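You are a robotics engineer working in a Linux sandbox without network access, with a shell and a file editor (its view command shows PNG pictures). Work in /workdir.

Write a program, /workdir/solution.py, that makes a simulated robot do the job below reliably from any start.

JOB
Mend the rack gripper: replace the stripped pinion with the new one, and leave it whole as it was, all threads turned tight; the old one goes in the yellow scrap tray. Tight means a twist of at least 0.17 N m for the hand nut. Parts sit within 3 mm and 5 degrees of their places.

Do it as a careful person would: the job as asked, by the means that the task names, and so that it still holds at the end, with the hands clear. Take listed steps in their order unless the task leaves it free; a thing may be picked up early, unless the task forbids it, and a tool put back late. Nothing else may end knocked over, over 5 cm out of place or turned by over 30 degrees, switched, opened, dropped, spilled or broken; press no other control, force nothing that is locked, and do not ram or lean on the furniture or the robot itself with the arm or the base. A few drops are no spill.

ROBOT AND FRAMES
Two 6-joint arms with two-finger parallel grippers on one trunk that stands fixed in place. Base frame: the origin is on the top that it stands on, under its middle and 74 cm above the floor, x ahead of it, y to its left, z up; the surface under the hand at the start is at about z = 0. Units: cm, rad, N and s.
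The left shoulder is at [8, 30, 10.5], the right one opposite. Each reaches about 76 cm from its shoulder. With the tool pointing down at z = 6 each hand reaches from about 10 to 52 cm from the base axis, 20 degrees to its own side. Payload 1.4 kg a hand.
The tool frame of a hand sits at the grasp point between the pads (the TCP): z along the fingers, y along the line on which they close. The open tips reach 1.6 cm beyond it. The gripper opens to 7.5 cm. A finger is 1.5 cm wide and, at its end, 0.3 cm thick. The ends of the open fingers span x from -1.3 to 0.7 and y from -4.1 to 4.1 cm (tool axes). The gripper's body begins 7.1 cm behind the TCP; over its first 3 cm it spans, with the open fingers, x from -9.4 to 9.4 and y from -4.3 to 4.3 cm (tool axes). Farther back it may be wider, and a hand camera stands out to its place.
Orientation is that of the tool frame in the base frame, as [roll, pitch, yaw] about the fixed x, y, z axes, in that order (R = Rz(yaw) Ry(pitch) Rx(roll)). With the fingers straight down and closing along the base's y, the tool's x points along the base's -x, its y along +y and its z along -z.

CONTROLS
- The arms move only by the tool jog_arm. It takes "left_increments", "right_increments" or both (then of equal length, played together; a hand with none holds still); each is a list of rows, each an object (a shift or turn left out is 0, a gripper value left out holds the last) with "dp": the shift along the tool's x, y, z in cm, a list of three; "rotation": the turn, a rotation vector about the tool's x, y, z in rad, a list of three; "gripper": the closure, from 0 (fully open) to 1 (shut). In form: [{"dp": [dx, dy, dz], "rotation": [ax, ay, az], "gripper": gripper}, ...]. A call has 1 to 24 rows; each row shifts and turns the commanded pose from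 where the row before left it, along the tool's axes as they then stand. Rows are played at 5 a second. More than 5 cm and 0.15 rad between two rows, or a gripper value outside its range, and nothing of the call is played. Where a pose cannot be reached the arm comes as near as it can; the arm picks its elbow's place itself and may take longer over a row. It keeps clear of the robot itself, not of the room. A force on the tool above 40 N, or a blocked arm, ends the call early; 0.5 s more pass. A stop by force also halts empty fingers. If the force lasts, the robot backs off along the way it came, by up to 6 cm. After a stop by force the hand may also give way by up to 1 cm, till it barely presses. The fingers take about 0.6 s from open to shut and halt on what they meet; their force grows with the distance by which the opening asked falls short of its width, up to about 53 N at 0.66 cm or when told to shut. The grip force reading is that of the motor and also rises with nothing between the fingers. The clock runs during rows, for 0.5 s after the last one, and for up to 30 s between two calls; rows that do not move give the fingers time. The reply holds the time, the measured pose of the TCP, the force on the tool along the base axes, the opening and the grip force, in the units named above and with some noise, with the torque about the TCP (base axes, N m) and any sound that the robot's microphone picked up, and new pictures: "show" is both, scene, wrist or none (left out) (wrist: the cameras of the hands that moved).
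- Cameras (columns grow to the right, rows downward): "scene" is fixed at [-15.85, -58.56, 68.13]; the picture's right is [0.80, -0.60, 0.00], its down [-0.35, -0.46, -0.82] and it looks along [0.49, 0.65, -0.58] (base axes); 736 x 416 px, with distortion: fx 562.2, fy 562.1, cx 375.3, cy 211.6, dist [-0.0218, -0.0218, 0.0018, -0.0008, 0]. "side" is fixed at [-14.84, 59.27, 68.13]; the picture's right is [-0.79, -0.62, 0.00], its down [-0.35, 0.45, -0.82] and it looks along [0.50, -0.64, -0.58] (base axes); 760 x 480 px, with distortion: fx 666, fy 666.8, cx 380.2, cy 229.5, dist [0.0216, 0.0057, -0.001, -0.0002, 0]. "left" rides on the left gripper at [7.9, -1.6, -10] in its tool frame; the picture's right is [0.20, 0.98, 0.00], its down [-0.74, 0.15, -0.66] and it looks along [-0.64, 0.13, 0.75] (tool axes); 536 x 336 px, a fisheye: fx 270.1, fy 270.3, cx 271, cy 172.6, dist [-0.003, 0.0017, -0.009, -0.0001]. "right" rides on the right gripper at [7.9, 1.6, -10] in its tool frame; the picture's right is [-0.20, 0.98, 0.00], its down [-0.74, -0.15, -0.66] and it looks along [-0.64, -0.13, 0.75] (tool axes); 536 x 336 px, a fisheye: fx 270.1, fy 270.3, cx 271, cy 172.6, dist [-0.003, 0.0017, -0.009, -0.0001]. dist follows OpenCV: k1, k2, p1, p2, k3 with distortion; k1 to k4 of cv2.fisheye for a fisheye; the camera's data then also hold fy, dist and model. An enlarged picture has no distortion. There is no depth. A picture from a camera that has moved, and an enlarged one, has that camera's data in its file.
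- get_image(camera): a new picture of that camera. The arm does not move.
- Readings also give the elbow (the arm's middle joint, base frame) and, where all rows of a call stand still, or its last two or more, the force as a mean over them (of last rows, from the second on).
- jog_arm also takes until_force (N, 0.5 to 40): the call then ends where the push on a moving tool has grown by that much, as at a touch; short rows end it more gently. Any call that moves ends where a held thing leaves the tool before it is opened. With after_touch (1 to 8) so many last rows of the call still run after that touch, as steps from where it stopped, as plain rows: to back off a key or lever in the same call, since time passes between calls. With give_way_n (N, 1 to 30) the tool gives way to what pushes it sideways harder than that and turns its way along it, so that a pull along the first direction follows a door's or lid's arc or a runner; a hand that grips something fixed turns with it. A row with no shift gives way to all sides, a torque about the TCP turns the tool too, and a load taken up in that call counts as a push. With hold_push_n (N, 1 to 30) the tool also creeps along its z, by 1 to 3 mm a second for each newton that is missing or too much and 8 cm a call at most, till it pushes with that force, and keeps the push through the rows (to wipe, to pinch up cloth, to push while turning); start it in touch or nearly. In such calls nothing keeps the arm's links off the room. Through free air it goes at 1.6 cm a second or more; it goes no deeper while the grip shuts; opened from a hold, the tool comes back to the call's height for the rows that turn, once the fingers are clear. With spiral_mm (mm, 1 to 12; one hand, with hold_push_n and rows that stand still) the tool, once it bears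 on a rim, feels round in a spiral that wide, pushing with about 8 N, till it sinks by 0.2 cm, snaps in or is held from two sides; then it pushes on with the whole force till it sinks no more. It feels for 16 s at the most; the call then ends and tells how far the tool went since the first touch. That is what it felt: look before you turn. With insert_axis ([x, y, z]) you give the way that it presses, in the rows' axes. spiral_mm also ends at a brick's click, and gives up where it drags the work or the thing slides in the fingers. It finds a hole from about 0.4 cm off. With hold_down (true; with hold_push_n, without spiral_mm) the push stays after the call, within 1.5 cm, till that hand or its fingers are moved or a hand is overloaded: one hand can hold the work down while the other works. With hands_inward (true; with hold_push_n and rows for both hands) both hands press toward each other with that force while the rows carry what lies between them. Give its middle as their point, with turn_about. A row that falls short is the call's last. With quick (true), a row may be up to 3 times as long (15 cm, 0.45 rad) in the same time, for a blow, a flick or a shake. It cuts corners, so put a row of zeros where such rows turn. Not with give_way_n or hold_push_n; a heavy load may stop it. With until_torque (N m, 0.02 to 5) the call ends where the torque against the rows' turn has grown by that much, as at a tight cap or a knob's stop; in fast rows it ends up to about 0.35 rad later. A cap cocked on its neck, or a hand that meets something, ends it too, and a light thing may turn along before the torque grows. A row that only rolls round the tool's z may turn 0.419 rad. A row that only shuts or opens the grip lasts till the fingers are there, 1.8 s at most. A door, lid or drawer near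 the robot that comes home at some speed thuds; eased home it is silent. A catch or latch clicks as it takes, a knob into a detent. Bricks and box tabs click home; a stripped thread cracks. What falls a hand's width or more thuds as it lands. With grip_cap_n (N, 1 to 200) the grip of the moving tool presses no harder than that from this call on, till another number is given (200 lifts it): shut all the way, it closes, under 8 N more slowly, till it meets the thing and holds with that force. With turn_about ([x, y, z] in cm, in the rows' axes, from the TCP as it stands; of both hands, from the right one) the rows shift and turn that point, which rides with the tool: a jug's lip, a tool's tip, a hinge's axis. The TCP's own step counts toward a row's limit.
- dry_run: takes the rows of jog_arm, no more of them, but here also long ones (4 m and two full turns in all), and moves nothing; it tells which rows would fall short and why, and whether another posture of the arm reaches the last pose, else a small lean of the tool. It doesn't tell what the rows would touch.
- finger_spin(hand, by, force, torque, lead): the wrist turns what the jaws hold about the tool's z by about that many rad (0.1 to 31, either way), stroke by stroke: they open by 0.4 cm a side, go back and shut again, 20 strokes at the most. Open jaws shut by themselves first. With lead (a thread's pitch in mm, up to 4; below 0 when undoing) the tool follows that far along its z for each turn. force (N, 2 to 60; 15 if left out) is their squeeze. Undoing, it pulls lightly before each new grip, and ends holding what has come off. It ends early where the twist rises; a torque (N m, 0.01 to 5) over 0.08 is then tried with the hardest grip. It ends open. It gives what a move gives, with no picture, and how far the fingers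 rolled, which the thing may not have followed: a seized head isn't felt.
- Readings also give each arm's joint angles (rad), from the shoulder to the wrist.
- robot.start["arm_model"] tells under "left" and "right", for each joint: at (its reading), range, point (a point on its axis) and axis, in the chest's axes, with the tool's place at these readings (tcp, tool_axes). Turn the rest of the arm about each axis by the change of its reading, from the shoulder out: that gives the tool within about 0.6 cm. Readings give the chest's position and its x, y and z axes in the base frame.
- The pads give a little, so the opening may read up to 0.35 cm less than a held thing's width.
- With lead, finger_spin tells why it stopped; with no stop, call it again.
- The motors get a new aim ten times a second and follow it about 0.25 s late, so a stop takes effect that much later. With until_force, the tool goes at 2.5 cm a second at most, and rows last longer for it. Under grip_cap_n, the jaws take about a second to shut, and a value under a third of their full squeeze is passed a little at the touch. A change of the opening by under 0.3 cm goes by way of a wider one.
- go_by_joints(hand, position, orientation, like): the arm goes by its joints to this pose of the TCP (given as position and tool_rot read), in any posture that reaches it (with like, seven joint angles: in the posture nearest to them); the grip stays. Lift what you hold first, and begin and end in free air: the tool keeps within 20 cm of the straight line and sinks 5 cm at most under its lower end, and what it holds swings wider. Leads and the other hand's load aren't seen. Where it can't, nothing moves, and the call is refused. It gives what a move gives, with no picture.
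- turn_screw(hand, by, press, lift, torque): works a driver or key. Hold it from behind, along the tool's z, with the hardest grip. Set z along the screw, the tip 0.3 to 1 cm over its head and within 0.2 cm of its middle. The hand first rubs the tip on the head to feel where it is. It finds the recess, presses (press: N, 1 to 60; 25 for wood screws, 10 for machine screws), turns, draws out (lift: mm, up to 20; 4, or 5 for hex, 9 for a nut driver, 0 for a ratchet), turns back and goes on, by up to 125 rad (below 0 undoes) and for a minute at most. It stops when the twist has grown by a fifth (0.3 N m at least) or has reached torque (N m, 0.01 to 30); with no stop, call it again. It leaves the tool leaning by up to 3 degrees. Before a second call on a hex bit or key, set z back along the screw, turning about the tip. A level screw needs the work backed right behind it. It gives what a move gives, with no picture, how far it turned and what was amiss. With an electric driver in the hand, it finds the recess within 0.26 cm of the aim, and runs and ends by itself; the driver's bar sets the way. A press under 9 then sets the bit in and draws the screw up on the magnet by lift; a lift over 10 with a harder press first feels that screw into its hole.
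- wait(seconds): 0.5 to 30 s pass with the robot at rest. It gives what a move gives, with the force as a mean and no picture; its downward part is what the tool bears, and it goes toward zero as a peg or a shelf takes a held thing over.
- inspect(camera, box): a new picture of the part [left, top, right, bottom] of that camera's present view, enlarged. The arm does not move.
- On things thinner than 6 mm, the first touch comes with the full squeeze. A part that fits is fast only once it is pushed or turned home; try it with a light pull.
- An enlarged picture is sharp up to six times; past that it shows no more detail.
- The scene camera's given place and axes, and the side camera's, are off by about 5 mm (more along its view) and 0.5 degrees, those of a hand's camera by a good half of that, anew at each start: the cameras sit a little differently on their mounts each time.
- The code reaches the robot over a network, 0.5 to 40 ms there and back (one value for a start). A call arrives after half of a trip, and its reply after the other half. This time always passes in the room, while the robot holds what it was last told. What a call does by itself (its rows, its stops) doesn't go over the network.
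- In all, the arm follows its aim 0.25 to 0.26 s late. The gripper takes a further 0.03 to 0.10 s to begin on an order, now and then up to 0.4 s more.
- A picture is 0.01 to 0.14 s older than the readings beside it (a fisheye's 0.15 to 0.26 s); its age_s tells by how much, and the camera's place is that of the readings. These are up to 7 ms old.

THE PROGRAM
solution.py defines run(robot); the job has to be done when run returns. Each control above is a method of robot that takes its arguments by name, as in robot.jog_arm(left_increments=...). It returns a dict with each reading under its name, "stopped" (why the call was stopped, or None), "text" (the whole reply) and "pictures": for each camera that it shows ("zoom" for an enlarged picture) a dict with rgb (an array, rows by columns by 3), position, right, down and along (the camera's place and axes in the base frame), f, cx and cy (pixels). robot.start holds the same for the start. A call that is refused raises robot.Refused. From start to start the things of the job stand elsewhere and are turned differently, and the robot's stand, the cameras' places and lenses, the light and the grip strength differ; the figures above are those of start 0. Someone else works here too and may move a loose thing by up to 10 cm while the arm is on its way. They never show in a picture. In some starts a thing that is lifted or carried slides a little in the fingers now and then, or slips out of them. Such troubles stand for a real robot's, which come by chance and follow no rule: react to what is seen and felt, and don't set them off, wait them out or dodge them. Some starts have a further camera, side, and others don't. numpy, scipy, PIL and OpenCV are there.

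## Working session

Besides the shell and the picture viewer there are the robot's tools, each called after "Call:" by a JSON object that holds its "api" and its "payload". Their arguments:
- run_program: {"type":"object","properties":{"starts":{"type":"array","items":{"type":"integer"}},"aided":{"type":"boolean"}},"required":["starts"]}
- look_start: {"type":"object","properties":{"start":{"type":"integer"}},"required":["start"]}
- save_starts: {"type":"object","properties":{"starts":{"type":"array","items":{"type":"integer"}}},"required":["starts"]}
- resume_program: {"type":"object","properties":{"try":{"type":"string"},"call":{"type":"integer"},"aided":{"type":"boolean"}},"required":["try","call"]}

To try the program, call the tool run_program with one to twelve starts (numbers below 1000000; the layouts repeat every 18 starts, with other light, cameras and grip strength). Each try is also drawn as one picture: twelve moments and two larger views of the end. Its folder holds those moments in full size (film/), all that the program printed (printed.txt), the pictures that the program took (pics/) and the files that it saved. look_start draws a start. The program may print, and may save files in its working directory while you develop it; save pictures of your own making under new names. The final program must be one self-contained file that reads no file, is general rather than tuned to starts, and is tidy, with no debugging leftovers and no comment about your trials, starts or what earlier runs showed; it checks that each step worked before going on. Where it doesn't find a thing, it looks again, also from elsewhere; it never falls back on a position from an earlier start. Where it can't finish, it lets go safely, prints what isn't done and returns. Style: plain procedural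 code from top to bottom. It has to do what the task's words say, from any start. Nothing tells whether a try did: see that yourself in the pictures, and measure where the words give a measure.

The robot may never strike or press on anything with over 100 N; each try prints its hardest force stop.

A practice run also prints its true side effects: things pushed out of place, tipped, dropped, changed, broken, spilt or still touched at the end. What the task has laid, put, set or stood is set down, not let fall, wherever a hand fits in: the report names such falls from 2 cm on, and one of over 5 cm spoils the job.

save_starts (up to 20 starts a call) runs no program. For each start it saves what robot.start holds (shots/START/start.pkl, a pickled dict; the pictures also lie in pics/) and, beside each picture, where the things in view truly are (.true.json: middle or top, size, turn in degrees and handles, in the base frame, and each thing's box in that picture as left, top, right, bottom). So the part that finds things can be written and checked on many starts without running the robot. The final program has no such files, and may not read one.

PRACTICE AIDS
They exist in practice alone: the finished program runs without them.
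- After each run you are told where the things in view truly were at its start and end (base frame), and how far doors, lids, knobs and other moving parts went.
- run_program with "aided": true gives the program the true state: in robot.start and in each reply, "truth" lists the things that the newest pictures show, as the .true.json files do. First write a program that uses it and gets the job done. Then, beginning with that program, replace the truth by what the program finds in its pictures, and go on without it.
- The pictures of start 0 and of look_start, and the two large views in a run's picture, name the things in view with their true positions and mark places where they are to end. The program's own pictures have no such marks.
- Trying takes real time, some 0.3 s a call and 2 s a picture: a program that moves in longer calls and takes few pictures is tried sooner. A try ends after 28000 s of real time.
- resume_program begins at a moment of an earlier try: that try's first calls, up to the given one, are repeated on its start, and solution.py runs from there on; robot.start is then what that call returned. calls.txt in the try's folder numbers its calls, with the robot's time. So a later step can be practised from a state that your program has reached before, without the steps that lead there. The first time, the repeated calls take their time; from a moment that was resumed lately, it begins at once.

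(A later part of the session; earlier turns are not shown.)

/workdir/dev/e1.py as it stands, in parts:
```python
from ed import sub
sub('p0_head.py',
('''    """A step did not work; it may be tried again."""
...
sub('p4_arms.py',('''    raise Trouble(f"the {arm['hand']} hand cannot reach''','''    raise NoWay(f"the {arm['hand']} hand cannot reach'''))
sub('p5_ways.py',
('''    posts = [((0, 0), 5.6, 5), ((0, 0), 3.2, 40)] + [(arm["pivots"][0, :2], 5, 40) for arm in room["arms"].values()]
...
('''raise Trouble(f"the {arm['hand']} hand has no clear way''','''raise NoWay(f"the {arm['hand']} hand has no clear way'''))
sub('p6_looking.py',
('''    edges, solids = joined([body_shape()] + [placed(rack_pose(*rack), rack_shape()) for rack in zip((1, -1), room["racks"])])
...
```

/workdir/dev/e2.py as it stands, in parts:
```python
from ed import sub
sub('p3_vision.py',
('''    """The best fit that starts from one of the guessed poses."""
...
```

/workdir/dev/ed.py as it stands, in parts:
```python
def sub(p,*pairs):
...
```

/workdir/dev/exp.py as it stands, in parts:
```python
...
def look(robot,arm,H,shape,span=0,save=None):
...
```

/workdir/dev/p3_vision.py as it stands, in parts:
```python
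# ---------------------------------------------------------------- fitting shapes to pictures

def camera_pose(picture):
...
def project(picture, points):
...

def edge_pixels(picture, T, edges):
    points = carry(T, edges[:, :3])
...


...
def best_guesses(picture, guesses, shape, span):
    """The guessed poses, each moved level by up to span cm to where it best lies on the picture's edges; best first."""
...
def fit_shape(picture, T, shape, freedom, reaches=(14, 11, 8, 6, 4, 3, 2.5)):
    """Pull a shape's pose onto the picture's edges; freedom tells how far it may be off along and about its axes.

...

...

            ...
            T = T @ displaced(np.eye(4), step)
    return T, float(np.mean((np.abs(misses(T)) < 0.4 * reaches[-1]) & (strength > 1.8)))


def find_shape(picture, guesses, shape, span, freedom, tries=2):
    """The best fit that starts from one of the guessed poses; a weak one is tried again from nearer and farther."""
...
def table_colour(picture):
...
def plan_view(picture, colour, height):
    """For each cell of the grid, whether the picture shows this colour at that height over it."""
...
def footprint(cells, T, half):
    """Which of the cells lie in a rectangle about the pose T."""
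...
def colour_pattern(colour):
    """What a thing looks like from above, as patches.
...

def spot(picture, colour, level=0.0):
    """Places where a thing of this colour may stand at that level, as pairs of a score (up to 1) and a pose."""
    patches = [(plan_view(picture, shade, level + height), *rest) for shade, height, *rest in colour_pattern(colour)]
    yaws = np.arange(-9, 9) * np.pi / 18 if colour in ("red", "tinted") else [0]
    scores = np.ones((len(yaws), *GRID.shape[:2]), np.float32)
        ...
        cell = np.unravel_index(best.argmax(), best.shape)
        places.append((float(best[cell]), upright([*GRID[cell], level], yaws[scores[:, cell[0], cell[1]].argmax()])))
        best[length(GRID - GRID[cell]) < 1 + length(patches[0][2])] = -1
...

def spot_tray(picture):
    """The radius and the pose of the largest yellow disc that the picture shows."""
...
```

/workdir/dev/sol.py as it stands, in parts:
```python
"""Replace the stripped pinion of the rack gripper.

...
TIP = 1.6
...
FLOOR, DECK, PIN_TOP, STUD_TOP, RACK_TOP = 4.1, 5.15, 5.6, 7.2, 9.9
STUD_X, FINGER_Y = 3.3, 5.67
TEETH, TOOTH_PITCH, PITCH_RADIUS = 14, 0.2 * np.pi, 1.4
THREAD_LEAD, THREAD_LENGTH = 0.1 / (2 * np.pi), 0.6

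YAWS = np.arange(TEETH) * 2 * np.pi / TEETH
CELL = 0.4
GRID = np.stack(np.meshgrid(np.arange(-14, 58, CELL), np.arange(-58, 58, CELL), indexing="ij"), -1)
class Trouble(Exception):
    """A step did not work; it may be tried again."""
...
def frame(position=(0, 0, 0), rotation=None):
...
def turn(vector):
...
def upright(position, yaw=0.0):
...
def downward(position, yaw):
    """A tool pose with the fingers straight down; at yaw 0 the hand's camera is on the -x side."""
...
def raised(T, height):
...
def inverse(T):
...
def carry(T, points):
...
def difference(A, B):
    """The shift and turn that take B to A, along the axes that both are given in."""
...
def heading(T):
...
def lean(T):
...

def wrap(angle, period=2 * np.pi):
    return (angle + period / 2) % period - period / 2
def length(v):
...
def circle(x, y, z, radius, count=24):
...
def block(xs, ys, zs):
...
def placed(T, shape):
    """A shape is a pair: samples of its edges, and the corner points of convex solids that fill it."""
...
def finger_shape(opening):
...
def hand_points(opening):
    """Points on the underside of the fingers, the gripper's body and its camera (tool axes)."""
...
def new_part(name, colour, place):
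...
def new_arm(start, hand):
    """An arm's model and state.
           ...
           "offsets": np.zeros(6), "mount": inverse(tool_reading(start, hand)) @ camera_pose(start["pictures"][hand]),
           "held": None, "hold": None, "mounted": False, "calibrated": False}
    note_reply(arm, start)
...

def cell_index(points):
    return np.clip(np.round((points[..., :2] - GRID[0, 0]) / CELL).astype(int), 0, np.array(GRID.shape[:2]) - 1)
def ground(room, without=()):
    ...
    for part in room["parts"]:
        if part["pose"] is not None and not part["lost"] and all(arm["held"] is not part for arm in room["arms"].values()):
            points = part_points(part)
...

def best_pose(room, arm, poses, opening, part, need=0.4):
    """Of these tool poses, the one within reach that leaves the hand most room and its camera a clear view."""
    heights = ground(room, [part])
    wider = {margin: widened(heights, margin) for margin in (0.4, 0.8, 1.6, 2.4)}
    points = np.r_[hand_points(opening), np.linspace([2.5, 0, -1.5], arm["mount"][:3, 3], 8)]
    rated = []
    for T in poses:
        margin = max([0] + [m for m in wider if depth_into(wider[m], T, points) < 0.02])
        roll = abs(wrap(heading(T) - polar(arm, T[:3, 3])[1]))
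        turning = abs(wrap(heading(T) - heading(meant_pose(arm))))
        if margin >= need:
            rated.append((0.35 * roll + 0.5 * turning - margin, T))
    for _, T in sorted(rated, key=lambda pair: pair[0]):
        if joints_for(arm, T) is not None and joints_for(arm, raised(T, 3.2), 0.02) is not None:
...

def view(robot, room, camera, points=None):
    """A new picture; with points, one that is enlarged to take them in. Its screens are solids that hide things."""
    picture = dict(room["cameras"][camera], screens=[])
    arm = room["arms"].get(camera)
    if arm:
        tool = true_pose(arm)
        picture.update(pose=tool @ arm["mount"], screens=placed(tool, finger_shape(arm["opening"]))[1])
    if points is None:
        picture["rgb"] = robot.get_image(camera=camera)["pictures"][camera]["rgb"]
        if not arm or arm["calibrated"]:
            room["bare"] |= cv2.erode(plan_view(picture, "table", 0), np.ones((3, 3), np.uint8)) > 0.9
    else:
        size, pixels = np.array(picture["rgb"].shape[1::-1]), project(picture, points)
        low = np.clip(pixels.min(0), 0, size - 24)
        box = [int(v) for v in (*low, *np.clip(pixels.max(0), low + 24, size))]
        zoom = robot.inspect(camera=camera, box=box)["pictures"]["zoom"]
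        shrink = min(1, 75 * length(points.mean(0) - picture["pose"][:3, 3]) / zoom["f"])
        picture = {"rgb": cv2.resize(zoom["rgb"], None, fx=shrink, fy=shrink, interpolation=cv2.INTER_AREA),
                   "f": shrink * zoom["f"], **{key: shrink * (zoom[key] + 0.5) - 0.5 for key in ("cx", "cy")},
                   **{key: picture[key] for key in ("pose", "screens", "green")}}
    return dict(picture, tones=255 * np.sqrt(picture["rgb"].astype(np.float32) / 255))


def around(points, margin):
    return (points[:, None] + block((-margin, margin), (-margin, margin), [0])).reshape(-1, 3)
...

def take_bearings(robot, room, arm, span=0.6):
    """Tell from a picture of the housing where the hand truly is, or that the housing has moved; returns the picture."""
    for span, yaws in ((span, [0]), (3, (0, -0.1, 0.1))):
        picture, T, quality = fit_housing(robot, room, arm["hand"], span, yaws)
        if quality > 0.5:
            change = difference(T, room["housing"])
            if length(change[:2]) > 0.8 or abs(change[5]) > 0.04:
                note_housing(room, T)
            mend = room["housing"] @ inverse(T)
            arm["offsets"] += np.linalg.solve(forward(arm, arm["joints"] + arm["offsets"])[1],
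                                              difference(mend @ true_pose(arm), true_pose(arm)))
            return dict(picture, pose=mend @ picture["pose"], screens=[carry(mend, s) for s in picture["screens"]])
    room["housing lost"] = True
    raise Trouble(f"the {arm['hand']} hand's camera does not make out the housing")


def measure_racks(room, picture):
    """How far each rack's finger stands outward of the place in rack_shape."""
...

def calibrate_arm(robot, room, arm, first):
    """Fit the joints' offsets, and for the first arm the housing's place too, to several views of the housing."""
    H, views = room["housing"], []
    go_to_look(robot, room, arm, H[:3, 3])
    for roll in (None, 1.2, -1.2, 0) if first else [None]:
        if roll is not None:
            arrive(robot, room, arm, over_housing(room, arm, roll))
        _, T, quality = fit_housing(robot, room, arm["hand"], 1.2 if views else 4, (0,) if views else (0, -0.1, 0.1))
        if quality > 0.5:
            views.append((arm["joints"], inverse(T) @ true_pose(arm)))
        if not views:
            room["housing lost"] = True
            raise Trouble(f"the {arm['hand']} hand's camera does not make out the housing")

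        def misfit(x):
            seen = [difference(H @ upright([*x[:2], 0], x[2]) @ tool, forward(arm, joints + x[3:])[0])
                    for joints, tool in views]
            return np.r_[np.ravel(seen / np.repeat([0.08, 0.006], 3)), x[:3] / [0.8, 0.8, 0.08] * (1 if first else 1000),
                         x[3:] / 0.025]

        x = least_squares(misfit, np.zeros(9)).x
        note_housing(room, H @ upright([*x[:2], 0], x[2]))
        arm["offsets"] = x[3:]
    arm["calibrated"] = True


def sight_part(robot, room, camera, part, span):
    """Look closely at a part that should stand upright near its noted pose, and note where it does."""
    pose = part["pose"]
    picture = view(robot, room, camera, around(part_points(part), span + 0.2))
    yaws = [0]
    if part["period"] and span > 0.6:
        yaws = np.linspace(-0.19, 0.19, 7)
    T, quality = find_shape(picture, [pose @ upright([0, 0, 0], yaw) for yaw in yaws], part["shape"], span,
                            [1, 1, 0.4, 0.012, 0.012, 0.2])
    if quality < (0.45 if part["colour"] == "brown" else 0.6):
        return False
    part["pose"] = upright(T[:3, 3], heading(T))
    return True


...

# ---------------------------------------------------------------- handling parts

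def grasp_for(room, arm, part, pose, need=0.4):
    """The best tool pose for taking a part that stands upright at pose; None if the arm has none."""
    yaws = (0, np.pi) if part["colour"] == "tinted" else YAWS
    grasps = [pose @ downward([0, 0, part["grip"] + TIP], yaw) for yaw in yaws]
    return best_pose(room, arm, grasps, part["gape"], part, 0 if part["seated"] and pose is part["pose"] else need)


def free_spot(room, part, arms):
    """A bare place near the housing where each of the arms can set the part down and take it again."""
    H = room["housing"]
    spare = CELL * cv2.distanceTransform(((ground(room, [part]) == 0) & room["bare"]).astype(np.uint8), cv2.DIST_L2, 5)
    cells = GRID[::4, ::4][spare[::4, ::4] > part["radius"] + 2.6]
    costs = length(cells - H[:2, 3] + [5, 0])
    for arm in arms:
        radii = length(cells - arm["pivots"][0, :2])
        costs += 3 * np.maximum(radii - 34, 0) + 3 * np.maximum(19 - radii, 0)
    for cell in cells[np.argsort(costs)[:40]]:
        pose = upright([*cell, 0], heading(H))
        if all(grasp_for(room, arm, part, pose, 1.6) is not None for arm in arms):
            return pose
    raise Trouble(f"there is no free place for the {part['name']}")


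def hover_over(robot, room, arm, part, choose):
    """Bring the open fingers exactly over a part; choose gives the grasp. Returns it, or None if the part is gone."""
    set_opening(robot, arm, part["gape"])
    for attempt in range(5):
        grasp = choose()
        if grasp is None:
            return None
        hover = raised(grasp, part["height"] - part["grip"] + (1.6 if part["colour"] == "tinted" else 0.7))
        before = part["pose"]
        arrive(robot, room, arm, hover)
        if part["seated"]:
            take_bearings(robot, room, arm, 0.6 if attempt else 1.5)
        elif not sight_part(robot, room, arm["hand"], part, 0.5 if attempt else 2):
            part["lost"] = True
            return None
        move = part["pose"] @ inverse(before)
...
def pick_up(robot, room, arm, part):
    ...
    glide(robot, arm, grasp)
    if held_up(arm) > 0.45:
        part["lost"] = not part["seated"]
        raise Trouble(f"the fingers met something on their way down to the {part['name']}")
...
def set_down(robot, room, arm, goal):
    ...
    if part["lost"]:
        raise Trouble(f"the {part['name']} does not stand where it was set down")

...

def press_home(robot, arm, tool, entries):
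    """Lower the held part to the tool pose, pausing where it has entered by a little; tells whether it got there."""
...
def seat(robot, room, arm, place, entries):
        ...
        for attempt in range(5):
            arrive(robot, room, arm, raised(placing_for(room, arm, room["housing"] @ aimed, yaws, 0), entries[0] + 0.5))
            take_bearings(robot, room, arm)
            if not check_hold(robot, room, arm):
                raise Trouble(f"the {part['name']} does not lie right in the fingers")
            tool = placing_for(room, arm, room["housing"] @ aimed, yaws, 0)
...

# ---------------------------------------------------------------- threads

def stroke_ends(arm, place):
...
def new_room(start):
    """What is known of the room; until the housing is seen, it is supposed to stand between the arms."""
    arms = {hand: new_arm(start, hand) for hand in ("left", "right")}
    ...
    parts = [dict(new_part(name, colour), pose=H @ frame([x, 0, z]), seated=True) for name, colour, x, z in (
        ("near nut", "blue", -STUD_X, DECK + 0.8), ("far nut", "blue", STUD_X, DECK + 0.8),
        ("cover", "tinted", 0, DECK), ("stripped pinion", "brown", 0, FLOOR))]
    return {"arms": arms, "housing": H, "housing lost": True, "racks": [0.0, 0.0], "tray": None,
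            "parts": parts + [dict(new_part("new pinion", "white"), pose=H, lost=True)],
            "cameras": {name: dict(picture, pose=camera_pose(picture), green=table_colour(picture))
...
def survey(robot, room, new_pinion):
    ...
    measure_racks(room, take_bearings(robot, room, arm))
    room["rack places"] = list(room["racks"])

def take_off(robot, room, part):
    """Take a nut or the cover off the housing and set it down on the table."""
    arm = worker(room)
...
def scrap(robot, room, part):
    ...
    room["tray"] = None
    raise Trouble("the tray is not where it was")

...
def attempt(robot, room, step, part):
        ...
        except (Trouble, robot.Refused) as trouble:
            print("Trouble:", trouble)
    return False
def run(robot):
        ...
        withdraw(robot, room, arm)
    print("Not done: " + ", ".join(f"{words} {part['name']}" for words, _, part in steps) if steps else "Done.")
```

```bash
cd /workdir/dev; cat > e3.py <<'E'
from ed import sub
sub('p0_head.py',
('''YAWS = np''','''MOST_LEAN, GOOD_FIT = 0.63, 0.58

YAWS = np'''),
('''(2 * np.pi), 0.6

MOST''','''(2 * np.pi), 0.6
MOST'''))
sub('p1_geometry.py',
('''def wrap(angle''','''def askew(T):
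    return lean(T) > 0.1


def wrap(angle'''))
sub('p3_vision.py',
('''    return T, float(np.mean((np.abs(misses(T)) < 0.4 * reaches[-1]) & (strength > 1.8)))
''','''    return T, np.sum((np.abs(misses(T)) < 0.4 * reaches[-1]) & (strength > 1.8)) / max(len(edges), len(shape[0]) / 4)
'''),
('''def spot(picture, colour, level=0.0):
    """Places where a thing of this colour may stand at that level, as pairs of a score (up to 1) and a pose."""
    patches = [(plan_view(picture, shade, level + height), *rest) for shade, height, *rest in colour_pattern(colour)]
''','''def spot(picture, colour, alone=True):
    """Places where a thing of this colour may stand, alone or among others, as pairs of a score (up to 1) and a pose."""
    patches = [(plan_view(picture, shade, height), *rest) for shade, height, *rest in colour_pattern(colour)
               if alone or shade == colour]
'''),
('upright([*GRID[cell], level]','upright([*GRID[cell], 0]'),
('''def edge_pixels(''','''def shrunk(picture, point, scale):
    """An enlarged picture with no more than so many pixels to a cm at this point."""
    share = min(1, scale * length(point - picture["pose"][:3, 3]) / picture["f"])
    return dict(picture, rgb=cv2.resize(picture["rgb"], None, fx=share, fy=share, interpolation=cv2.INTER_AREA),
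                tones=cv2.resize(picture["tones"], None, fx=share, fy=share, interpolation=cv2.INTER_AREA),
                f=share * picture["f"], **{key: share * (picture[key] + 0.5) - 0.5 for key in ("cx", "cy")})


def edge_pixels('''))
sub('p5_ways.py',
('''        if part["pose"] is not None and not part["lost"] and all(''','''        if not part["lost"] and all('''),
('''def best_pose(room, arm, poses, opening, part, need=0.4):
    """Of these tool poses, the one within reach that leaves the hand most room and its camera a clear view."""
    heights = ground(room, [part])
    wider = {margin: widened(heights, margin) for margin in (0.4, 0.8, 1.6, 2.4)}
    points = np.r_[hand_points(opening), np.linspace([2.5, 0, -1.5], arm["mount"][:3, 3], 8)]
    rated = []
    for T in poses:
        margin = max([0] + [m for m in wider if depth_into(wider[m], T, points) < 0.02])
        roll = abs(wrap(heading(T) - polar(arm, T[:3, 3])[1]))
        turning = abs(wrap(heading(T) - heading(meant_pose(arm))))
        if margin >= need:
            rated.append((0.35 * roll + 0.5 * turning - margin, T))
''','''def best_pose(room, arm, choices, part, need):
    """Of these pairs of a cost and a tool pose, the pose within reach that leaves the hand most room and a clear view.

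    The room has to be at least need; below 0 it tells how deep the hand may seem to reach into other things.
    """
    heights = ground(room, [part])
    wider = {margin: widened(heights, margin) for margin in (0.4, 0.8, 1.6, 2.4)}
    points = np.r_[hand_points(part["gape"]), np.linspace([2.5, 0, -1.5], arm["mount"][:3, 3], 8)]
    rated, yaw = [], heading(meant_pose(arm))
    for cost, T in choices:
        margin = max([min(-depth_into(heights, T, points), 0)] + [m for m in wider if depth_into(wider[m], T, points) < 0.02])
        roll = abs(wrap(heading(T) - polar(arm, T[:3, 3])[1]))
        if margin >= need:
            rated.append((cost + 0.35 * roll + 0.5 * abs(wrap(heading(T) - yaw)) - max(margin, 0) - 4 * min(margin, 0), T))
'''),
('''def cell_index(''','''def at_housing(room, place, margin=0.0):
    return footprint(place[:2], room["housing"], (5.6 + margin, 8.6 + margin))


def cell_index('''))

s=open('p6_looking.py').read()
a=s.index('def view(');b=s.index('def around(')
s=s[:a]+'''def view(robot, room, camera, points=None):
    """A new picture; with points, one that is enlarged to take them in. Its screens are solids that hide things."""
    picture = dict(room["cameras"][camera], screens=[])
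    arm = room["arms"].get(camera)
    if arm:
        tool = true_pose(arm)
        picture.update(pose=tool @ arm["mount"], screens=placed(tool, finger_shape(arm["opening"]))[1])
    if points is None:
        picture["rgb"] = robot.get_image(camera=camera)["pictures"][camera]["rgb"]
        if not arm or arm["calibrated"]:
            room["bare"] |= cv2.erode(plan_view(picture, "table", 0), np.ones((3, 3), np.uint8)) > 0.9
        return picture
    size, pixels = np.array(picture["rgb"].shape[1::-1]), project(picture, points)
    low = np.clip(pixels.min(0), 0, size - 24)
    box = [int(v) for v in (*low, *np.clip(pixels.max(0), low + 24, size))]
    zoom = robot.inspect(camera=camera, box=box)["pictures"]["zoom"]
    zoom = {"pose": picture["pose"], "screens": picture["screens"], "tones": np.sqrt(255 * zoom["rgb"].astype(np.float32)),
            **{key: zoom[key] for key in ("rgb", "f", "cx", "cy")}}
    return shrunk(zoom, points.mean(0), 75)


'''+s[b:]
a=s.index('def take_bearings(');b=s.index('def measure_racks(')
s=s[:a]+'''def take_bearings(robot, room, arm, span=0.6):
    """Tell from a picture of the housing where the hand truly is, or that the housing has moved; returns the picture."""
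    for span in (span, 3):
        picture, T, quality = fit_housing(robot, room, arm["hand"], span)
        if quality > GOOD_FIT:
            change = difference(T, room["housing"])
            if length(change[:2]) > 1.2 or abs(change[5]) > 0.06:
                note_housing(room, T)
            mend = room["housing"] @ inverse(T)
            arm["offsets"] += np.linalg.solve(forward(arm, arm["joints"] + arm["offsets"])[1],
                                              difference(mend @ true_pose(arm), true_pose(arm)))
            return dict(picture, pose=mend @ picture["pose"], screens=[carry(mend, s) for s in picture["screens"]])
    room["housing lost"] = True
    raise Trouble(f"the {arm['hand']} hand's camera does not make out the housing")


'''+s[b:]
a=s.index('def calibrate_arm(')
s=s[:a]+'''def calibrate_arm(robot, room, arm, first):
    """Fit the joints' offsets, and for the first arm the housing's place too, to several views of the housing."""
    H, views = room["housing"], []

    def misfit(x):
        seen = [difference(H @ upright([*x[:2], 0], x[2]) @ tool, forward(arm, joints + x[3:])[0]) for joints, tool in views]
        return np.r_[np.ravel(seen / np.repeat([0.08, 0.006], 3)), x[:3] / [0.8, 0.8, 0.08] * (1 if first else 1000),
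                     x[3:] / 0.025]

    def add_view(span):
        _, T, quality = fit_housing(robot, room, arm["hand"], span)
        if quality > GOOD_FIT:
            views.append((arm["joints"], inverse(T) @ true_pose(arm)))
            x = least_squares(misfit, np.zeros(9)).x
            note_housing(room, H @ upright([*x[:2], 0], x[2]))
            arm["offsets"] = x[3:]

    for swerve in (0, 0.25, -0.25):
        if not views:
            go_to_look(robot, room, arm, H[:3, 3], swerve)
            add_view(4)
    if not views:
        room["housing lost"] = True
        raise Trouble(f"the {arm['hand']} hand's camera does not make out the housing")
    for roll in (1.2, -1.2, 0) if first else ():
        arrive(robot, room, arm, over_housing(room, arm, roll))
        add_view(1.2)
    arm["calibrated"] = True


def fit_part(picture, guesses, part, span, tries=2):
    return find_shape(picture, guesses, part["shape"], span, [1, 1, 1, 0.05, 0.05, 0.2 if part["period"] else 0.001], tries)


def note_pose(room, part, T):
    """Note where a part lies, and whether that is its place in the housing. A nut may stand higher on its stud."""
    if not askew(T):
        T = upright(T[:3, 3], heading(T))
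    place = room["housing"] @ part["place"]
    miss = difference(T, place)
    rise = np.clip(miss[2], 0, THREAD_LENGTH if part["colour"] == "blue" else 0)
    seated = not askew(T) and length(miss[:2]) < 0.45 and abs(miss[2] - rise) < 0.5
    if part["colour"] == "tinted":
        seated = seated and abs(wrap(heading(T) - heading(place), np.pi)) < 0.1
    part.update(pose=raised(place, rise) if seated else T, seated=seated, lost=False)


def view_among(robot, room, camera, points):
    """An enlarged picture in which the housing counts as a screen."""
    picture = view(robot, room, camera, points)
    return dict(picture, screens=picture["screens"] + [carry(room["housing"], s) for s in housing_shape(room)[1][:9]])


def sight_part(robot, room, camera, part, span):
    """Look closely at a part that should lie near its noted pose; tells whether it does, and notes how."""
    pose = part["pose"]
    picture = view_among(robot, room, camera, around(part_points(part), span + 0.2))
    guesses = [pose @ upright([0, 0, 0], yaw) for yaw in (np.linspace(-0.19, 0.19, 7) if part["period"] else [0])]
    if part["colour"] == "blue":
        guesses.append(pose @ frame([0, 0, part["height"]], turn([np.pi, 0, 0])))
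    T, quality = fit_part(picture, guesses, part, span)
    if quality > GOOD_FIT:
        note_pose(room, part, T)
    return quality > GOOD_FIT


def resting_turns(part):
    """Rotations in which a fallen part may have come to rest."""
    if part["colour"] == "tinted":
        tilts, ways, yaws = (0.25, 0.5, 0.8, 1.1), 8, np.arange(18) * np.pi / 18
    else:
        tilts, ways, yaws = (0.4, np.pi / 2, 2.1), 16, np.unique(np.arange(3) * part["period"] / 3)
    tips = [(0, 0, 0)] + [(np.pi, 0, 0)] * (part["colour"] != "tinted")
    tips += [tilt * point for tilt in tilts for point in circle(0, 0, 0, 1, ways)[:, :3]]
    return [turn(tip) @ turn([0, 0, yaw]) for tip in tips for yaw in yaws]


def search_for(robot, room, camera, part, place, span):
    """Look for a part that may lie anyhow, on the table or the housing, within span of the line of sight to a place."""
    reach = span + part["radius"]
    picture = view_among(robot, room, camera, place + block((-reach, reach), (-reach, reach), (-1, 1)))
    eye, guesses = picture["pose"][:3, 3], []
    for R in resting_turns(part):
        points = part["outline"] @ R.T
        for level in (0, FLOOR, DECK, 6.2, STUD_TOP):
            middle = eye + (place - eye) * (level + points[:, 2].mean() - points[:, 2].min() - eye[2]) / (place[2] - eye[2])
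            if level == 0 or at_housing(room, middle, span):
                guesses.append(frame(middle - points.mean(0), R))
    coarse = dict(shrunk(picture, place, 40 / part["radius"]), screens=[])
    outline = (part["shape"][0][::3], part["shape"][1])
    fits = [fit_shape(coarse, T, part["shape"], [1, 1, 1, 0.15, 0.15, 0.2 if part["period"] else 0.001], (6, 5, 4, 3, 2.5))
            for T in best_guesses(coarse, guesses, outline, span)[:40]]
    T, quality = fit_part(picture, [T for T, _ in sorted(fits, key=lambda fit: -fit[1])[:8]], part, 0.2, 8)
    if quality > GOOD_FIT:
        note_pose(room, part, T)
    return quality > GOOD_FIT


def check_hold(robot, room, arm):
    """Measure how the part lies in the fingers."""
    part, tool = arm["held"], true_pose(arm)
    picture = view(robot, room, arm["hand"], around(carry(tool @ arm["hold"], part["outline"]), 0.4))
    T, quality = fit_part(picture, [tool @ arm["hold"]], part, 0.6)
    if quality < 0.7:
        guesses = [tool @ frame([0, 0, 1], turn([0, tilt, 0])) @ frame([0, 0, slide - 1]) @ arm["hold"]
                   for tilt in np.linspace(-0.6, 0.6, 9) for slide in (0, 0.4)]
        T, quality = fit_part(picture, guesses, part, 0.8, 6)
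    if quality > GOOD_FIT:
        arm["hold"] = inverse(tool) @ T
    return quality > GOOD_FIT


'''
open('p6_looking.py','w').write(s)
E
python3 e3.py
cat > p7_finding.py <<'E'
# ---------------------------------------------------------------- finding things

def fixed_pictures(robot, room):
    return [(camera, view(robot, room, camera)) for camera in room["cameras"] if camera not in room["arms"]]


def pictures_from_everywhere(robot, room, near):
    """Yields cameras, their pictures and, for a hand's, the place that it looks at: ever more places around near."""
    for x, y, swerve in ((0, 0, 0), (0, 0, 0.4), (0, 13, 0), (0, -13, 0), (-13, 0, 0), (8, 0, 0),
                         (0, 30, 0), (0, -30, 0), (-18, 20, 0), (-18, -20, 0), (0, 0, -0.4)):
        if not swerve:
            yield from ((camera, picture, None) for camera, picture in fixed_pictures(robot, room))
        place = np.array([near[0] + x, near[1] + y, 0])
        arm = min(room["arms"].values(), key=lambda arm: polar(arm, place)[0] - 8 * arm["calibrated"])
        make_ready(robot, room, arm)
        try:
            go_to_look(robot, room, arm, place, swerve)
        except NoWay:
            continue
        if arm["held"] is None and arm["opening"] < 7:
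            set_opening(robot, arm, 7.5)
        yield arm["hand"], view(robot, room, arm["hand"]), place


def find_housing(robot, room):
    before = room["housing"]
    for camera, picture, _ in pictures_from_everywhere(robot, room, before[:2, 3]):
        for score, pose in spot(picture, "red")[:2]:
            if score > 0.1:
                note_housing(room, upright(pose[:3, 3], heading(before) + wrap(heading(pose) - heading(before), np.pi)))
                _, T, quality = fit_housing(robot, room, camera, 2)
                if quality > 0.5:
                    room["housing lost"] = False
                    return note_housing(room, upright(pose[:3, 3], heading(T)))
                note_housing(room, before)
    raise Trouble("the gripper is nowhere to be seen")


def find_tray(robot, room):
    for _, picture, _ in pictures_from_everywhere(robot, room, room["housing"][:2, 3]):
        radius, pose = spot_tray(picture)
        if radius > 3.2:
            room["tray"] = pose
            return
    raise Trouble("the yellow tray is nowhere to be seen")


def likely_poses(room, picture, part, alone):
    others = [other["pose"][:2, 3] for other in room["parts"]
              if other is not part and other["colour"] == part["colour"] and not other["lost"]]
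    return [pose for score, pose in spot(picture, part["colour"], alone)
            if score > 0.25 and all(length(pose[:2, 3] - place) > 2.2 for place in others)]


def recognise(robot, room, camera, picture, part):
    """Try the places in this picture where the part may stand alone; notes it if one of them bears a closer look."""
    for pose in likely_poses(room, picture, part, True):
        trial = dict(part, pose=pose)
        if sight_part(robot, room, camera, trial, 1.2) and lean(trial["pose"]) < 0.2:
            note_pose(room, part, upright([*trial["pose"][:2, 3], 0], heading(trial["pose"])))
            return True
    return False


def find_part(robot, room, part):
    for camera, picture, place in pictures_from_everywhere(robot, room, part["pose"][:2, 3]):
        if recognise(robot, room, camera, picture, part):
            return
        if place is None:
            continue
        if at_housing(room, place, 3):
            take_bearings(robot, room, room["arms"][camera], 1.5)
        places = [(place + [0, 0, 4.5 if at_housing(room, place) else 1], 7)]
        if part["colour"] != "tinted":
            places = [(pose[:3, 3] + [0, 0, 1], 1.2) for pose in likely_poses(room, picture, part, False)
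                      if length(pose[:3, 3] - place) < 18]
        if any(search_for(robot, room, camera, part, *where) for where in places):
            return
    raise Trouble(f"the {part['name']} is nowhere to be seen")


def keep_track(robot, room):
    """Note it if someone has moved the tray or the new pinion."""
    for camera, picture in fixed_pictures(robot, room):
        radius, pose = spot_tray(picture)
        if radius > 4.2 and length(pose[:2, 3] - room["tray"][:2, 3]) > 3:
            room["tray"] = pose
        for part in room["parts"]:
            if part["colour"] == "white" and not part["seated"]:
                score, pose = spot(picture, "white")[0]
                if score > 0.75 and length(pose[:2, 3] - part["pose"][:2, 3]) > 3:
                    recognise(robot, room, camera, picture, part)


def make_ready(robot, room, arm):
    for other in room["arms"].values():
        if not other["mounted"]:
            calibrate_camera(robot, room, other)
        elif other is not arm:
            withdraw(robot, room, other)
    if not arm["calibrated"] and not room["housing lost"]:
        calibrate_arm(robot, room, arm, not any(other["calibrated"] for other in room["arms"].values()))


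E
cat > e4.py <<'E'
from ed import sub
s=open('p8_handling.py').read()
b=s.index('def press_home(')
s='''# ---------------------------------------------------------------- handling parts

def grasp_for(room, arm, part, pose, need=0.4, square=True):
    """The best tool pose for taking a part at this pose; None if the arm has none.

    A grasp that need not be square may lean against the part's axis, and lie off the cover's middle.
    """
    cover, depth = part["colour"] == "tinted", (part["height"] - part["grip"]) / 2
    yaws = (0, np.pi) if cover else YAWS + np.arctan2(pose[2, 1], pose[2, 0] + 1e-6)
    fingers, bottom = hand_points(part["gape"]), carry(pose, part["outline"])[:, 2].min()
    choices = []
    for yaw in yaws:
        middle = pose @ downward([0, 0, part["grip"] + depth], yaw)
        for pitch in [0] if square else np.arange(-20, 20) * np.pi / 20:
            for along in (0, -1.3, 1.3, -2.6, 2.6) if cover and not square else [0]:
                T = middle @ frame([along, 0, 0], turn([0, pitch, 0]))
                if np.pi - lean(T) < MOST_LEAN:
                    sunk = max(bottom + 0.1 - carry(T, fingers + [0, 0, depth - TIP])[:, 2].min(), 0)
                    if sunk < depth + 0.1:
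                        choices.append((6 * abs(pitch) + 0.4 * abs(along) + 4 * sunk + 2 * abs(T[2, 1]),
                                        raised(T @ frame([0, 0, depth - TIP]), sunk)))
    return best_pose(room, arm, choices, part, need)


def free_spot(room, part, arms):
    """A bare place near the housing where each of the arms can set the part down and take it again."""
    H = room["housing"]
    spare = CELL * cv2.distanceTransform(((ground(room, [part]) == 0) & room["bare"]).astype(np.uint8), cv2.DIST_L2, 5)
    cells = GRID[::4, ::4][spare[::4, ::4] > part["radius"] + 2.6]
    costs = length(cells - H[:2, 3] + [5, 0])
    for arm in arms:
        radii = length(cells - arm["pivots"][0, :2])
        costs += 3 * np.maximum(radii - 34, 0) + 3 * np.maximum(19 - radii, 0)
    for cell in cells[np.argsort(costs)[:40]]:
        pose = upright([*cell, 0], heading(H))
        if all(grasp_for(room, arm, part, pose, 1.6) is not None for arm in arms):
            return pose
    raise Trouble(f"there is no free place for the {part['name']}")


def approach_housing(robot, room, arm, T):
    """Before the hand comes down to T among the housing's parts, see from above that it still stands there."""
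    if length(meant_pose(arm)[:2, 3] - T[:2, 3]) > 5:
        travel(robot, room, arm, raised(T, max(12.8 - T[2, 3], 0)))
        take_bearings(robot, room, arm, 1.5)


def hover_over(robot, room, arm, part, choose):
    """Bring the open fingers exactly over a part; choose gives the grasp. Returns it, or None if the part is gone."""
    set_opening(robot, arm, part["gape"])
    if at_housing(room, part["pose"][:3, 3]):
        approach_housing(robot, room, arm, choose())
    for attempt in range(6):
        grasp, before = choose(), part["pose"]
        if grasp is None:
            return None
        clearance = 1.6 if part["colour"] == "tinted" else 0.7
        hover = grasp @ frame([0, 0, carry(inverse(grasp), part_points(part))[:, 2].min() - TIP - clearance])
        arrive(robot, room, arm, hover)
        if at_housing(room, part["pose"][:3, 3]):
            take_bearings(robot, room, arm)
        if not part["seated"] and not sight_part(robot, room, arm["hand"], part, 0.5 if attempt else 2):
            part["lost"] = True
            return None
        move = part["pose"] @ inverse(before)
        if part["colour"] != "tinted":
            axis = np.cross(before[:3, 2], part["pose"][:3, 2])
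            move = frame(part["pose"][:3, 3], turn(axis)) @ frame(-before[:3, 3])
        miss = difference(move @ hover, true_pose(arm))
        alike = before[:3, 2] @ part["pose"][:3, 2] > 0.99
        if alike and length(miss[:2]) < 0.1 + 0.03 * attempt and abs(miss[2]) < 0.3 and abs(miss[5]) < 0.025 + 0.005 * attempt:
            return move @ grasp
    raise Trouble(f"the hand does not settle over the {part['name']}")


def pick_up(robot, room, arm, part, need, square):
    """Grip a part and lift it clear, unless it is not found where it was or cannot be reached after all."""
    make_ready(robot, room, arm)
    grasp = hover_over(robot, room, arm, part, lambda: grasp_for(room, arm, part, part["pose"], need, square))
    if grasp is None:
        return
    glide(robot, arm, grasp)
    if held_up(arm) > 0.55:
        part["lost"] = True
        raise Trouble(f"the fingers met something on their way down to the {part['name']}")
    part["squeezed"] = part["width"] - 0.7
    set_opening(robot, arm, part["squeezed"])
    if not -0.25 < arm["opening"] - part["width"] < 0.45:
        part["lost"] = True
        raise Trouble(f"the fingers have no proper hold of the {part['name']}")
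    hold = inverse(true_pose(arm)) @ part["pose"]
    aside = carry(hold, [0, 0, (part["grip"] + part["height"]) / 2])[1]
    arm.update(held=part, hold=frame([0, -aside, 0]) @ hold)
    part["seated"] = False
    lowest = part_points(part)[:, 2].min()
    shift_up(robot, arm, max(STUD_TOP + 0.7 - lowest, 0.8) if at_housing(room, part["pose"][:3, 3]) else 0.8)


def held_square(arm):
    return np.pi - lean(arm["hold"]) < 0.15 and abs(arm["hold"][0, 3]) < 0.8


def stance(arm):
    """The frame under the held part, in the tool's, that is level when the part is as upright as the hand can turn it."""
    hold = arm["hold"]
    axis = np.cross([0, 0, -1], hold[:3, 2])
    R = turn(-max(np.pi - lean(hold) - MOST_LEAN, 0) * axis / (length(axis) + 1e-9)) @ hold[:3, :3]
    points = carry(hold, arm["held"]["outline"]) @ R
    lowest = min(points[:, 2].min(), (hand_points(arm["opening"]) @ R)[:, 2].min())
    return frame(R @ [*points[:, :2].mean(0), lowest], R)


def let_go(robot, arm):
    part = arm["held"]
    shift_up(robot, arm, np.clip(held_up(arm) - 0.05, 0, 1))
    if not part["seated"]:
        part["pose"] = true_pose(arm) @ arm["hold"]
    arm["held"] = None
    set_opening(robot, arm, part["gape"])
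    shift_up(robot, arm, max(part_points(part)[:, 2].max() + 0.8 + TIP - meant_pose(arm)[2, 3], 0), 0.8)


def placing_for(room, arm, goal, yaws=YAWS, need=0.4):
    below = inverse(stance(arm))
    tool = best_pose(room, arm, [(0, goal @ upright([0, 0, 0], yaw) @ below) for yaw in yaws], arm["held"], need)
    if tool is None:
        raise Trouble(f"the {arm['hand']} hand cannot bring the {arm['held']['name']} to its place")
    return tool


def set_down(robot, room, arm, goal):
    """Lower the held part till it stands at goal, let it go and see how it lies."""
    part = arm["held"]
    travel(robot, room, arm, raised(placing_for(room, arm, goal), 1.3))
    check_hold(robot, room, arm)
    tool = placing_for(room, arm, goal)
    if length(difference(raised(tool, 1.3), meant_pose(arm))[3:]) > 0.1:
        travel(robot, room, arm, raised(tool, 1.3))
    glide(robot, arm, raised(meant_pose(arm), -0.25 - (meant_pose(arm) @ stance(arm))[2, 3] + goal[2, 3]), 0.3)
    if held_up(arm) > 1.1:
        room["bare"] &= length(GRID - goal[:2, 3]) > part["radius"]
        raise Trouble(f"something is in the way of the {part['name']}")
    for _ in range(5):
        if held_up(arm) < 0.17:
            shift_up(robot, arm, -0.25)
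    let_go(robot, arm)
    if lean(part["pose"]) < 0.6:
        part["pose"] = upright([*part["pose"][:2, 3], part_points(part)[:, 2].min()], heading(part["pose"]))
    part["lost"] = not sight_part(robot, room, arm["hand"], part, 0.8)


def take(robot, room, part, arms):
    """Get the part squarely into one of these arms, which it returns; if need be, by way of the table and the other arm."""
    for _ in range(8):
        if part["lost"]:
            find_part(robot, room, part)
        kinds = [(-3, True)] if part["seated"] else [(0.4, True), (0.4, False), (0, False), (-3, False)]
        able = ((arm, *kind) for kind in kinds for arm in arms + list(room["arms"].values())
                if grasp_for(room, arm, part, part["pose"], *kind) is not None)
        arm, need, square = next(able, (None, 0, False))
        if arm is None:
            part["lost"] = True
            raise Trouble(f"neither hand can get at the {part['name']}")
        pick_up(robot, room, arm, part, need, square)
        if arm["held"]:
            if any(arm is wanted for wanted in arms) and held_square(arm):
                return arm
            set_down(robot, room, arm, free_spot(room, part, [arm, arms[0]]))
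    raise Trouble(f"the {part['name']} cannot be picked up")


'''+s[b:]
open('p8_handling.py','w').write(s)
sub('p8_handling.py',
('''    yaws = (0, np.pi) if part["colour"] == "tinted" else YAWS
    for nudge in''','''    yaws = (0, np.pi) if part["colour"] == "tinted" else YAWS
    approach_housing(robot, room, arm, placing_for(room, arm, room["housing"] @ place, yaws, -3))
    for nudge in'''),
('room["housing"] @ aimed, yaws, 0), entries','room["housing"] @ aimed, yaws, -3), entries'),
('room["housing"] @ aimed, yaws, 0)\n','room["housing"] @ aimed, yaws, -3)\n'),
('''            if not check_hold(robot, room, arm):
''','''            if not (check_hold(robot, room, arm) and held_square(arm)):
'''),
('''    if held_up(arm) > 0.45:
        raise Trouble(f"the fingers met something on their way down to the {nut['name']}")''','''    if held_up(arm) > 0.55:
        raise Trouble(f"the fingers met something on their way down to the {nut['name']}")'''),
('''# ---------------------------------------------------------------- threads
''','''def confirm_seat(robot, room, arm, part):
    correct_aim(arm, 0.8)
    take_bearings(robot, room, arm)
    part["lost"] = not sight_part(robot, room, arm["hand"], part, 0.5)
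    if part["lost"] or not part["seated"]:
        raise Trouble(f"the {part['name']} does not sit in its place")


def push_rack(robot, room, arm, side, shift, miss):
    """Shut the jaws loosely around the place where a rack's finger belongs, which slides it there."""
    def goal():
        poses = [room["housing"] @ downward([0, side * (FINGER_Y + shift), 8.9 + TIP], yaw) for yaw in (0, np.pi)]
        return min(poses, key=lambda T: abs(wrap(heading(T) - polar(arm, T[:3, 3])[1])))

    gape = 2.6 + 2 * abs(miss)
    set_opening(robot, arm, gape)
    for _ in range(2):
        arrive(robot, room, arm, raised(goal(), 1.7))
        take_bearings(robot, room, arm)
    glide(robot, arm, goal())
    if held_up(arm) < 0.55:
        for opening in (1.9, 1.45, gape):
            set_opening(robot, arm, opening)
    shift_up(robot, arm, 2.2, 0.8)


# ---------------------------------------------------------------- threads
'''))
E
python3 e4.py
cat > p9_job.py <<'E'
# ---------------------------------------------------------------- the job

def new_room(start):
    """What is known of the room; until the housing is seen, it is supposed to stand between the arms."""
    arms = {hand: new_arm(start, hand) for hand in ("left", "right")}
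    H = frame(sum(rest_pose(arm)[:3, 3] for arm in arms.values()) * [0.5, 0.5, 0])
    parts = [dict(new_part(name, colour, (x, 0, z)), pose=H @ frame([x, 0, z])) for name, colour, x, z in (
        ("near nut", "blue", -STUD_X, DECK + 0.8), ("far nut", "blue", STUD_X, DECK + 0.8), ("cover", "tinted", 0, DECK),
        ("stripped pinion", "brown", 0, FLOOR), ("new pinion", "white", 0, FLOOR))]
    parts[-1]["lost"] = True
    return {"arms": arms, "housing": H, "housing lost": True, "racks": [0.0, 0.0], "tray": None, "parts": parts,
            "cameras": {name: dict(picture, pose=camera_pose(picture), green=table_colour(picture))
                        for name, picture in start["pictures"].items()},
            "bare": np.zeros(GRID.shape[:2], bool)}


def worker(room):
    return min(room["arms"].values(), key=lambda arm: polar(arm, room["housing"][:3, 3])[0] - 2 * arm["calibrated"])


def look_at_racks(robot, room, arm):
    make_ready(robot, room, arm)
    set_opening(robot, arm, 7.5)
    travel(robot, room, arm, over_housing(room, arm))
    measure_racks(room, take_bearings(robot, room, arm, 1.5))


def survey(robot, room):
    """Calibrate the hand that will work on the housing, and note where the racks stand."""
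    arm = worker(room)
    look_at_racks(robot, room, arm)
    view(robot, room, arm["hand"])
    room["rack places"] = list(room["racks"])


def square_racks(robot, room):
    """Slide the racks back if they have crept from where they stood."""
    arm = worker(room)
    for _ in range(4):
        look_at_racks(robot, room, arm)
        misses = np.subtract(room["racks"], room["rack places"])
        k = np.abs(misses).argmax()
        if abs(misses[k]) < 0.15:
            return
        push_rack(robot, room, arm, (1, -1)[k], room["rack places"][k], misses[k])
    raise Trouble("the racks do not go back to their places")


def take_off(robot, room, part):
    """Take a nut or the cover off the housing and set it down on the table."""
    if not at_housing(room, part["pose"][:3, 3], part["radius"] + 1):
        return
    arm = worker(room)
    keep_track(robot, room)
    place = free_spot(room, part, [arm])
    if part["seated"] and part["colour"] == "blue":
        unscrew(robot, room, arm, part)
    else:
        take(robot, room, part, [arm])
    set_down(robot, room, arm, place)


def scrap(robot, room, part):
    if length(part["pose"][:2, 3] - room["tray"][:2, 3]) < 3:
        return
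    keep_track(robot, room)
    arms = sorted(room["arms"].values(), key=lambda arm: polar(arm, room["tray"][:3, 3])[0])
    if polar(arms[1], room["tray"][:3, 3])[0] < 43 and arms[1] is worker(room):
        arms.reverse()
    arm = take(robot, room, part, arms[:1])
    for _ in range(3):
        travel(robot, room, arm, raised(placing_for(room, arm, room["tray"]), 7))
        radius, pose = spot_tray(view(robot, room, arm["hand"]))
        if radius < 1.5:
            break
        room["tray"] = pose
        if radius > 3.4:
            set_down(robot, room, arm, pose)
            if part["lost"]:
                raise Trouble(f"the {part['name']} does not stand where it was set down")
            return
    room["tray"] = None
    raise Trouble("the tray is not where it was")


def fit_in(robot, room, part):
    """Put the new pinion on its pin, in mesh with the racks, or the cover on its studs."""
    if part["seated"]:
        return
    arm = take(robot, room, part, [worker(room)])
    if part["colour"] == "tinted":
        seat(robot, room, arm, part["place"], (STUD_TOP, FLOOR + 2.4))
    else:
        seat(robot, room, arm, part["place"] @ upright([0, 0, 0], np.mean(room["racks"]) / PITCH_RADIUS), (PIN_TOP, DECK))
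    let_go(robot, arm)
    confirm_seat(robot, room, arm, part)


def fit_nut(robot, room, nut):
    arm = worker(room)
    if nut["seated"]:
        get_to_nut(robot, room, arm, nut)
    else:
        take(robot, room, nut, [arm])
        seat(robot, room, arm, raised(nut["place"], THREAD_LENGTH), [STUD_TOP])
        arm["held"] = None
    screw_on(robot, arm, nut)
    set_opening(robot, arm, nut["gape"])
    shift_up(robot, arm, 2.5, 0.8)
    confirm_seat(robot, room, arm, nut)


def free_hands(robot, room):
    """Lift the hands straight up from whatever they are at, and set down what they hold."""
    for arm in room["arms"].values():
        if arm["held"] is None and arm["opening"] < 6:
            set_opening(robot, arm, min(arm["opening"] + 0.8, 6.25))
        if meant_pose(arm)[2, 3] < 12.5:
            shift_up(robot, arm, 13 - meant_pose(arm)[2, 3], 1)
            correct_aim(arm, 0.7)
    for arm in room["arms"].values():
        if arm["held"]:
            set_down(robot, room, arm, free_spot(room, arm["held"], [arm]))


def find_things(robot, room):
    if room["housing lost"]:
        find_housing(robot, room)
    if room["tray"] is None:
        find_tray(robot, room)
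    for part in room["parts"]:
        if part["lost"]:
            find_part(robot, room, part)


def clear_hands(robot, room):
    for arm in room["arms"].values():
        withdraw(robot, room, arm)


def attempt(robot, room, step, *arguments):
    """Do a step, and after trouble do it again with free hands; tells whether it was done."""
    for tries in range(10):
        try:
            if tries:
                free_hands(robot, room)
            if step is not clear_hands:
                find_things(robot, room)
            step(robot, room, *arguments)
            return True
        except (Trouble, robot.Refused) as trouble:
            print("Trouble:", trouble)
    return False


def run(robot):
    room = new_room(robot.start)
    near, far, cover, old, new = room["parts"]
    steps = [("look the gripper over", survey), ("take off the near nut", take_off, near),
             ("take off the far nut", take_off, far), ("take off the cover", take_off, cover),
             ("scrap the stripped pinion", scrap, old), ("line up the racks", square_racks),
             ("fit the new pinion", fit_in, new), ("fit the cover", fit_in, cover),
             ("screw on the far nut", fit_nut, far), ("screw on the near nut", fit_nut, near),
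             ("leave the racks as they were", square_racks)]
    while steps and attempt(robot, room, *steps[0][1:]):
        steps.pop(0)
    if steps:
        attempt(robot, room, free_hands)
    if not attempt(robot, room, clear_hands):
        steps.append(("take the hands away",))
    print("Not done: " + ", ".join(step[0] for step in steps) if steps else "Done.")
E
bash build.sh; python3 -m pyflakes sol.py 2>/dev/null; python3 fake.py
```

```text
0 left 4.2 [20.  3.]4.2 [20.  9.]GTrue [15. -5.] old:lr tray:r new:l rows 15 top 13.1 1.2s
1 right 4.2 [13. -5.]4.2 [13.  1.]GTrue [  8. -13.] old:lr tray:r new:lr rows 33 top 13.3 rows 29 top 13.1 1.0s
2 left 4.2 [20.  3.]4.2 [16.  8.]GTrue [29. 22.] old:lr tray:lr new:l rows 16 top 13.1 0.8s
3 left 4.2 [13. -0.]4.2 [13.  6.]GTrue [21. 17.] old:lr tray:r new:l rows 29 top 13.1 0.6s
4 left 4.2 [18.  4.]4.2 [18. 11.]GTrue [ 8. 11.] old:lr tray:r new:l rows 17 top 13.1 0.9s
5 right 4.2 [13. -5.]4.2 [13.  1.]GTrue [  7. -12.] old:lr tray:r new:lr rows 20 top 13.1 rows 42 top 13.7 0.9s
6 left 4.2 [20. 12.]4.2 [20. 19.]GTrue [10. 11.] old:l tray:lr new:l rows 10 top 13.1 0.8s
7 left 4.2 [20.  3.]4.2 [20.  9.]GTrue [10. 11.] old:lr tray:r new:l rows 16 top 13.1 0.9s
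8 left 4.2 [18.  4.]4.2 [18. 11.]GTrue [ 8. 11.] old:lr tray:r new:l rows 14 top 13.1 0.7s
9 right 4.2 [ 18. -15.]4.2 [18. -8.]GTrue [  8. -10.] old:r tray:r new:lr rows 30 top 13.1 rows 28 top 13.7 0.7s
10 left 4.2 [18.  4.]4.2 [18. 11.]GTrue [ 8. 11.] old:lr tray:r new:l rows 16 top 13.1 0.7s
11 left 4.2 [18. 11.]4.2 [18.  4.]GTrue [ 8. 11.] old:lr tray:r new:lr rows 31 top 13.7 rows 26 top 13.1 0.7s
12 left 4.2 [20.  3.]4.2 [20.  9.]GTrue [23. 22.] old:lr tray:lr new:l rows 21 top 13.1 0.9s
13 left 4.2 [18.  4.]4.2 [18. 11.]GTrue [ 8. 11.] old:lr tray:lr new:l rows 14 top 13.1 0.8s
14 left 4.2 [18. 14.]4.2 [18.  6.]GTrue [26. 27.] old:lr tray:lr new:lr rows 23 top 13.4 rows 40 top 13.3 0.9s
15 left 4.2 [13. 12.]4.2 [10. -2.]GTrue [-4. 14.] old:lr tray:lr new:lr rows 26 top 13.7 rows 34 top 13.6 0.8s
16 right 4.2 [18. -5.]4.2 [18.  1.]GTrue [ 13. -13.] old:lr tray:r new:l rows 24 top 13.1 0.8s
17 left 4.2 [13. 11.]4.2 [8. 8.]GTrue [24. 35.] old:lr tray:lr new:lr rows 30 top 13.7 rows 34 top 13.1 0.8s
```

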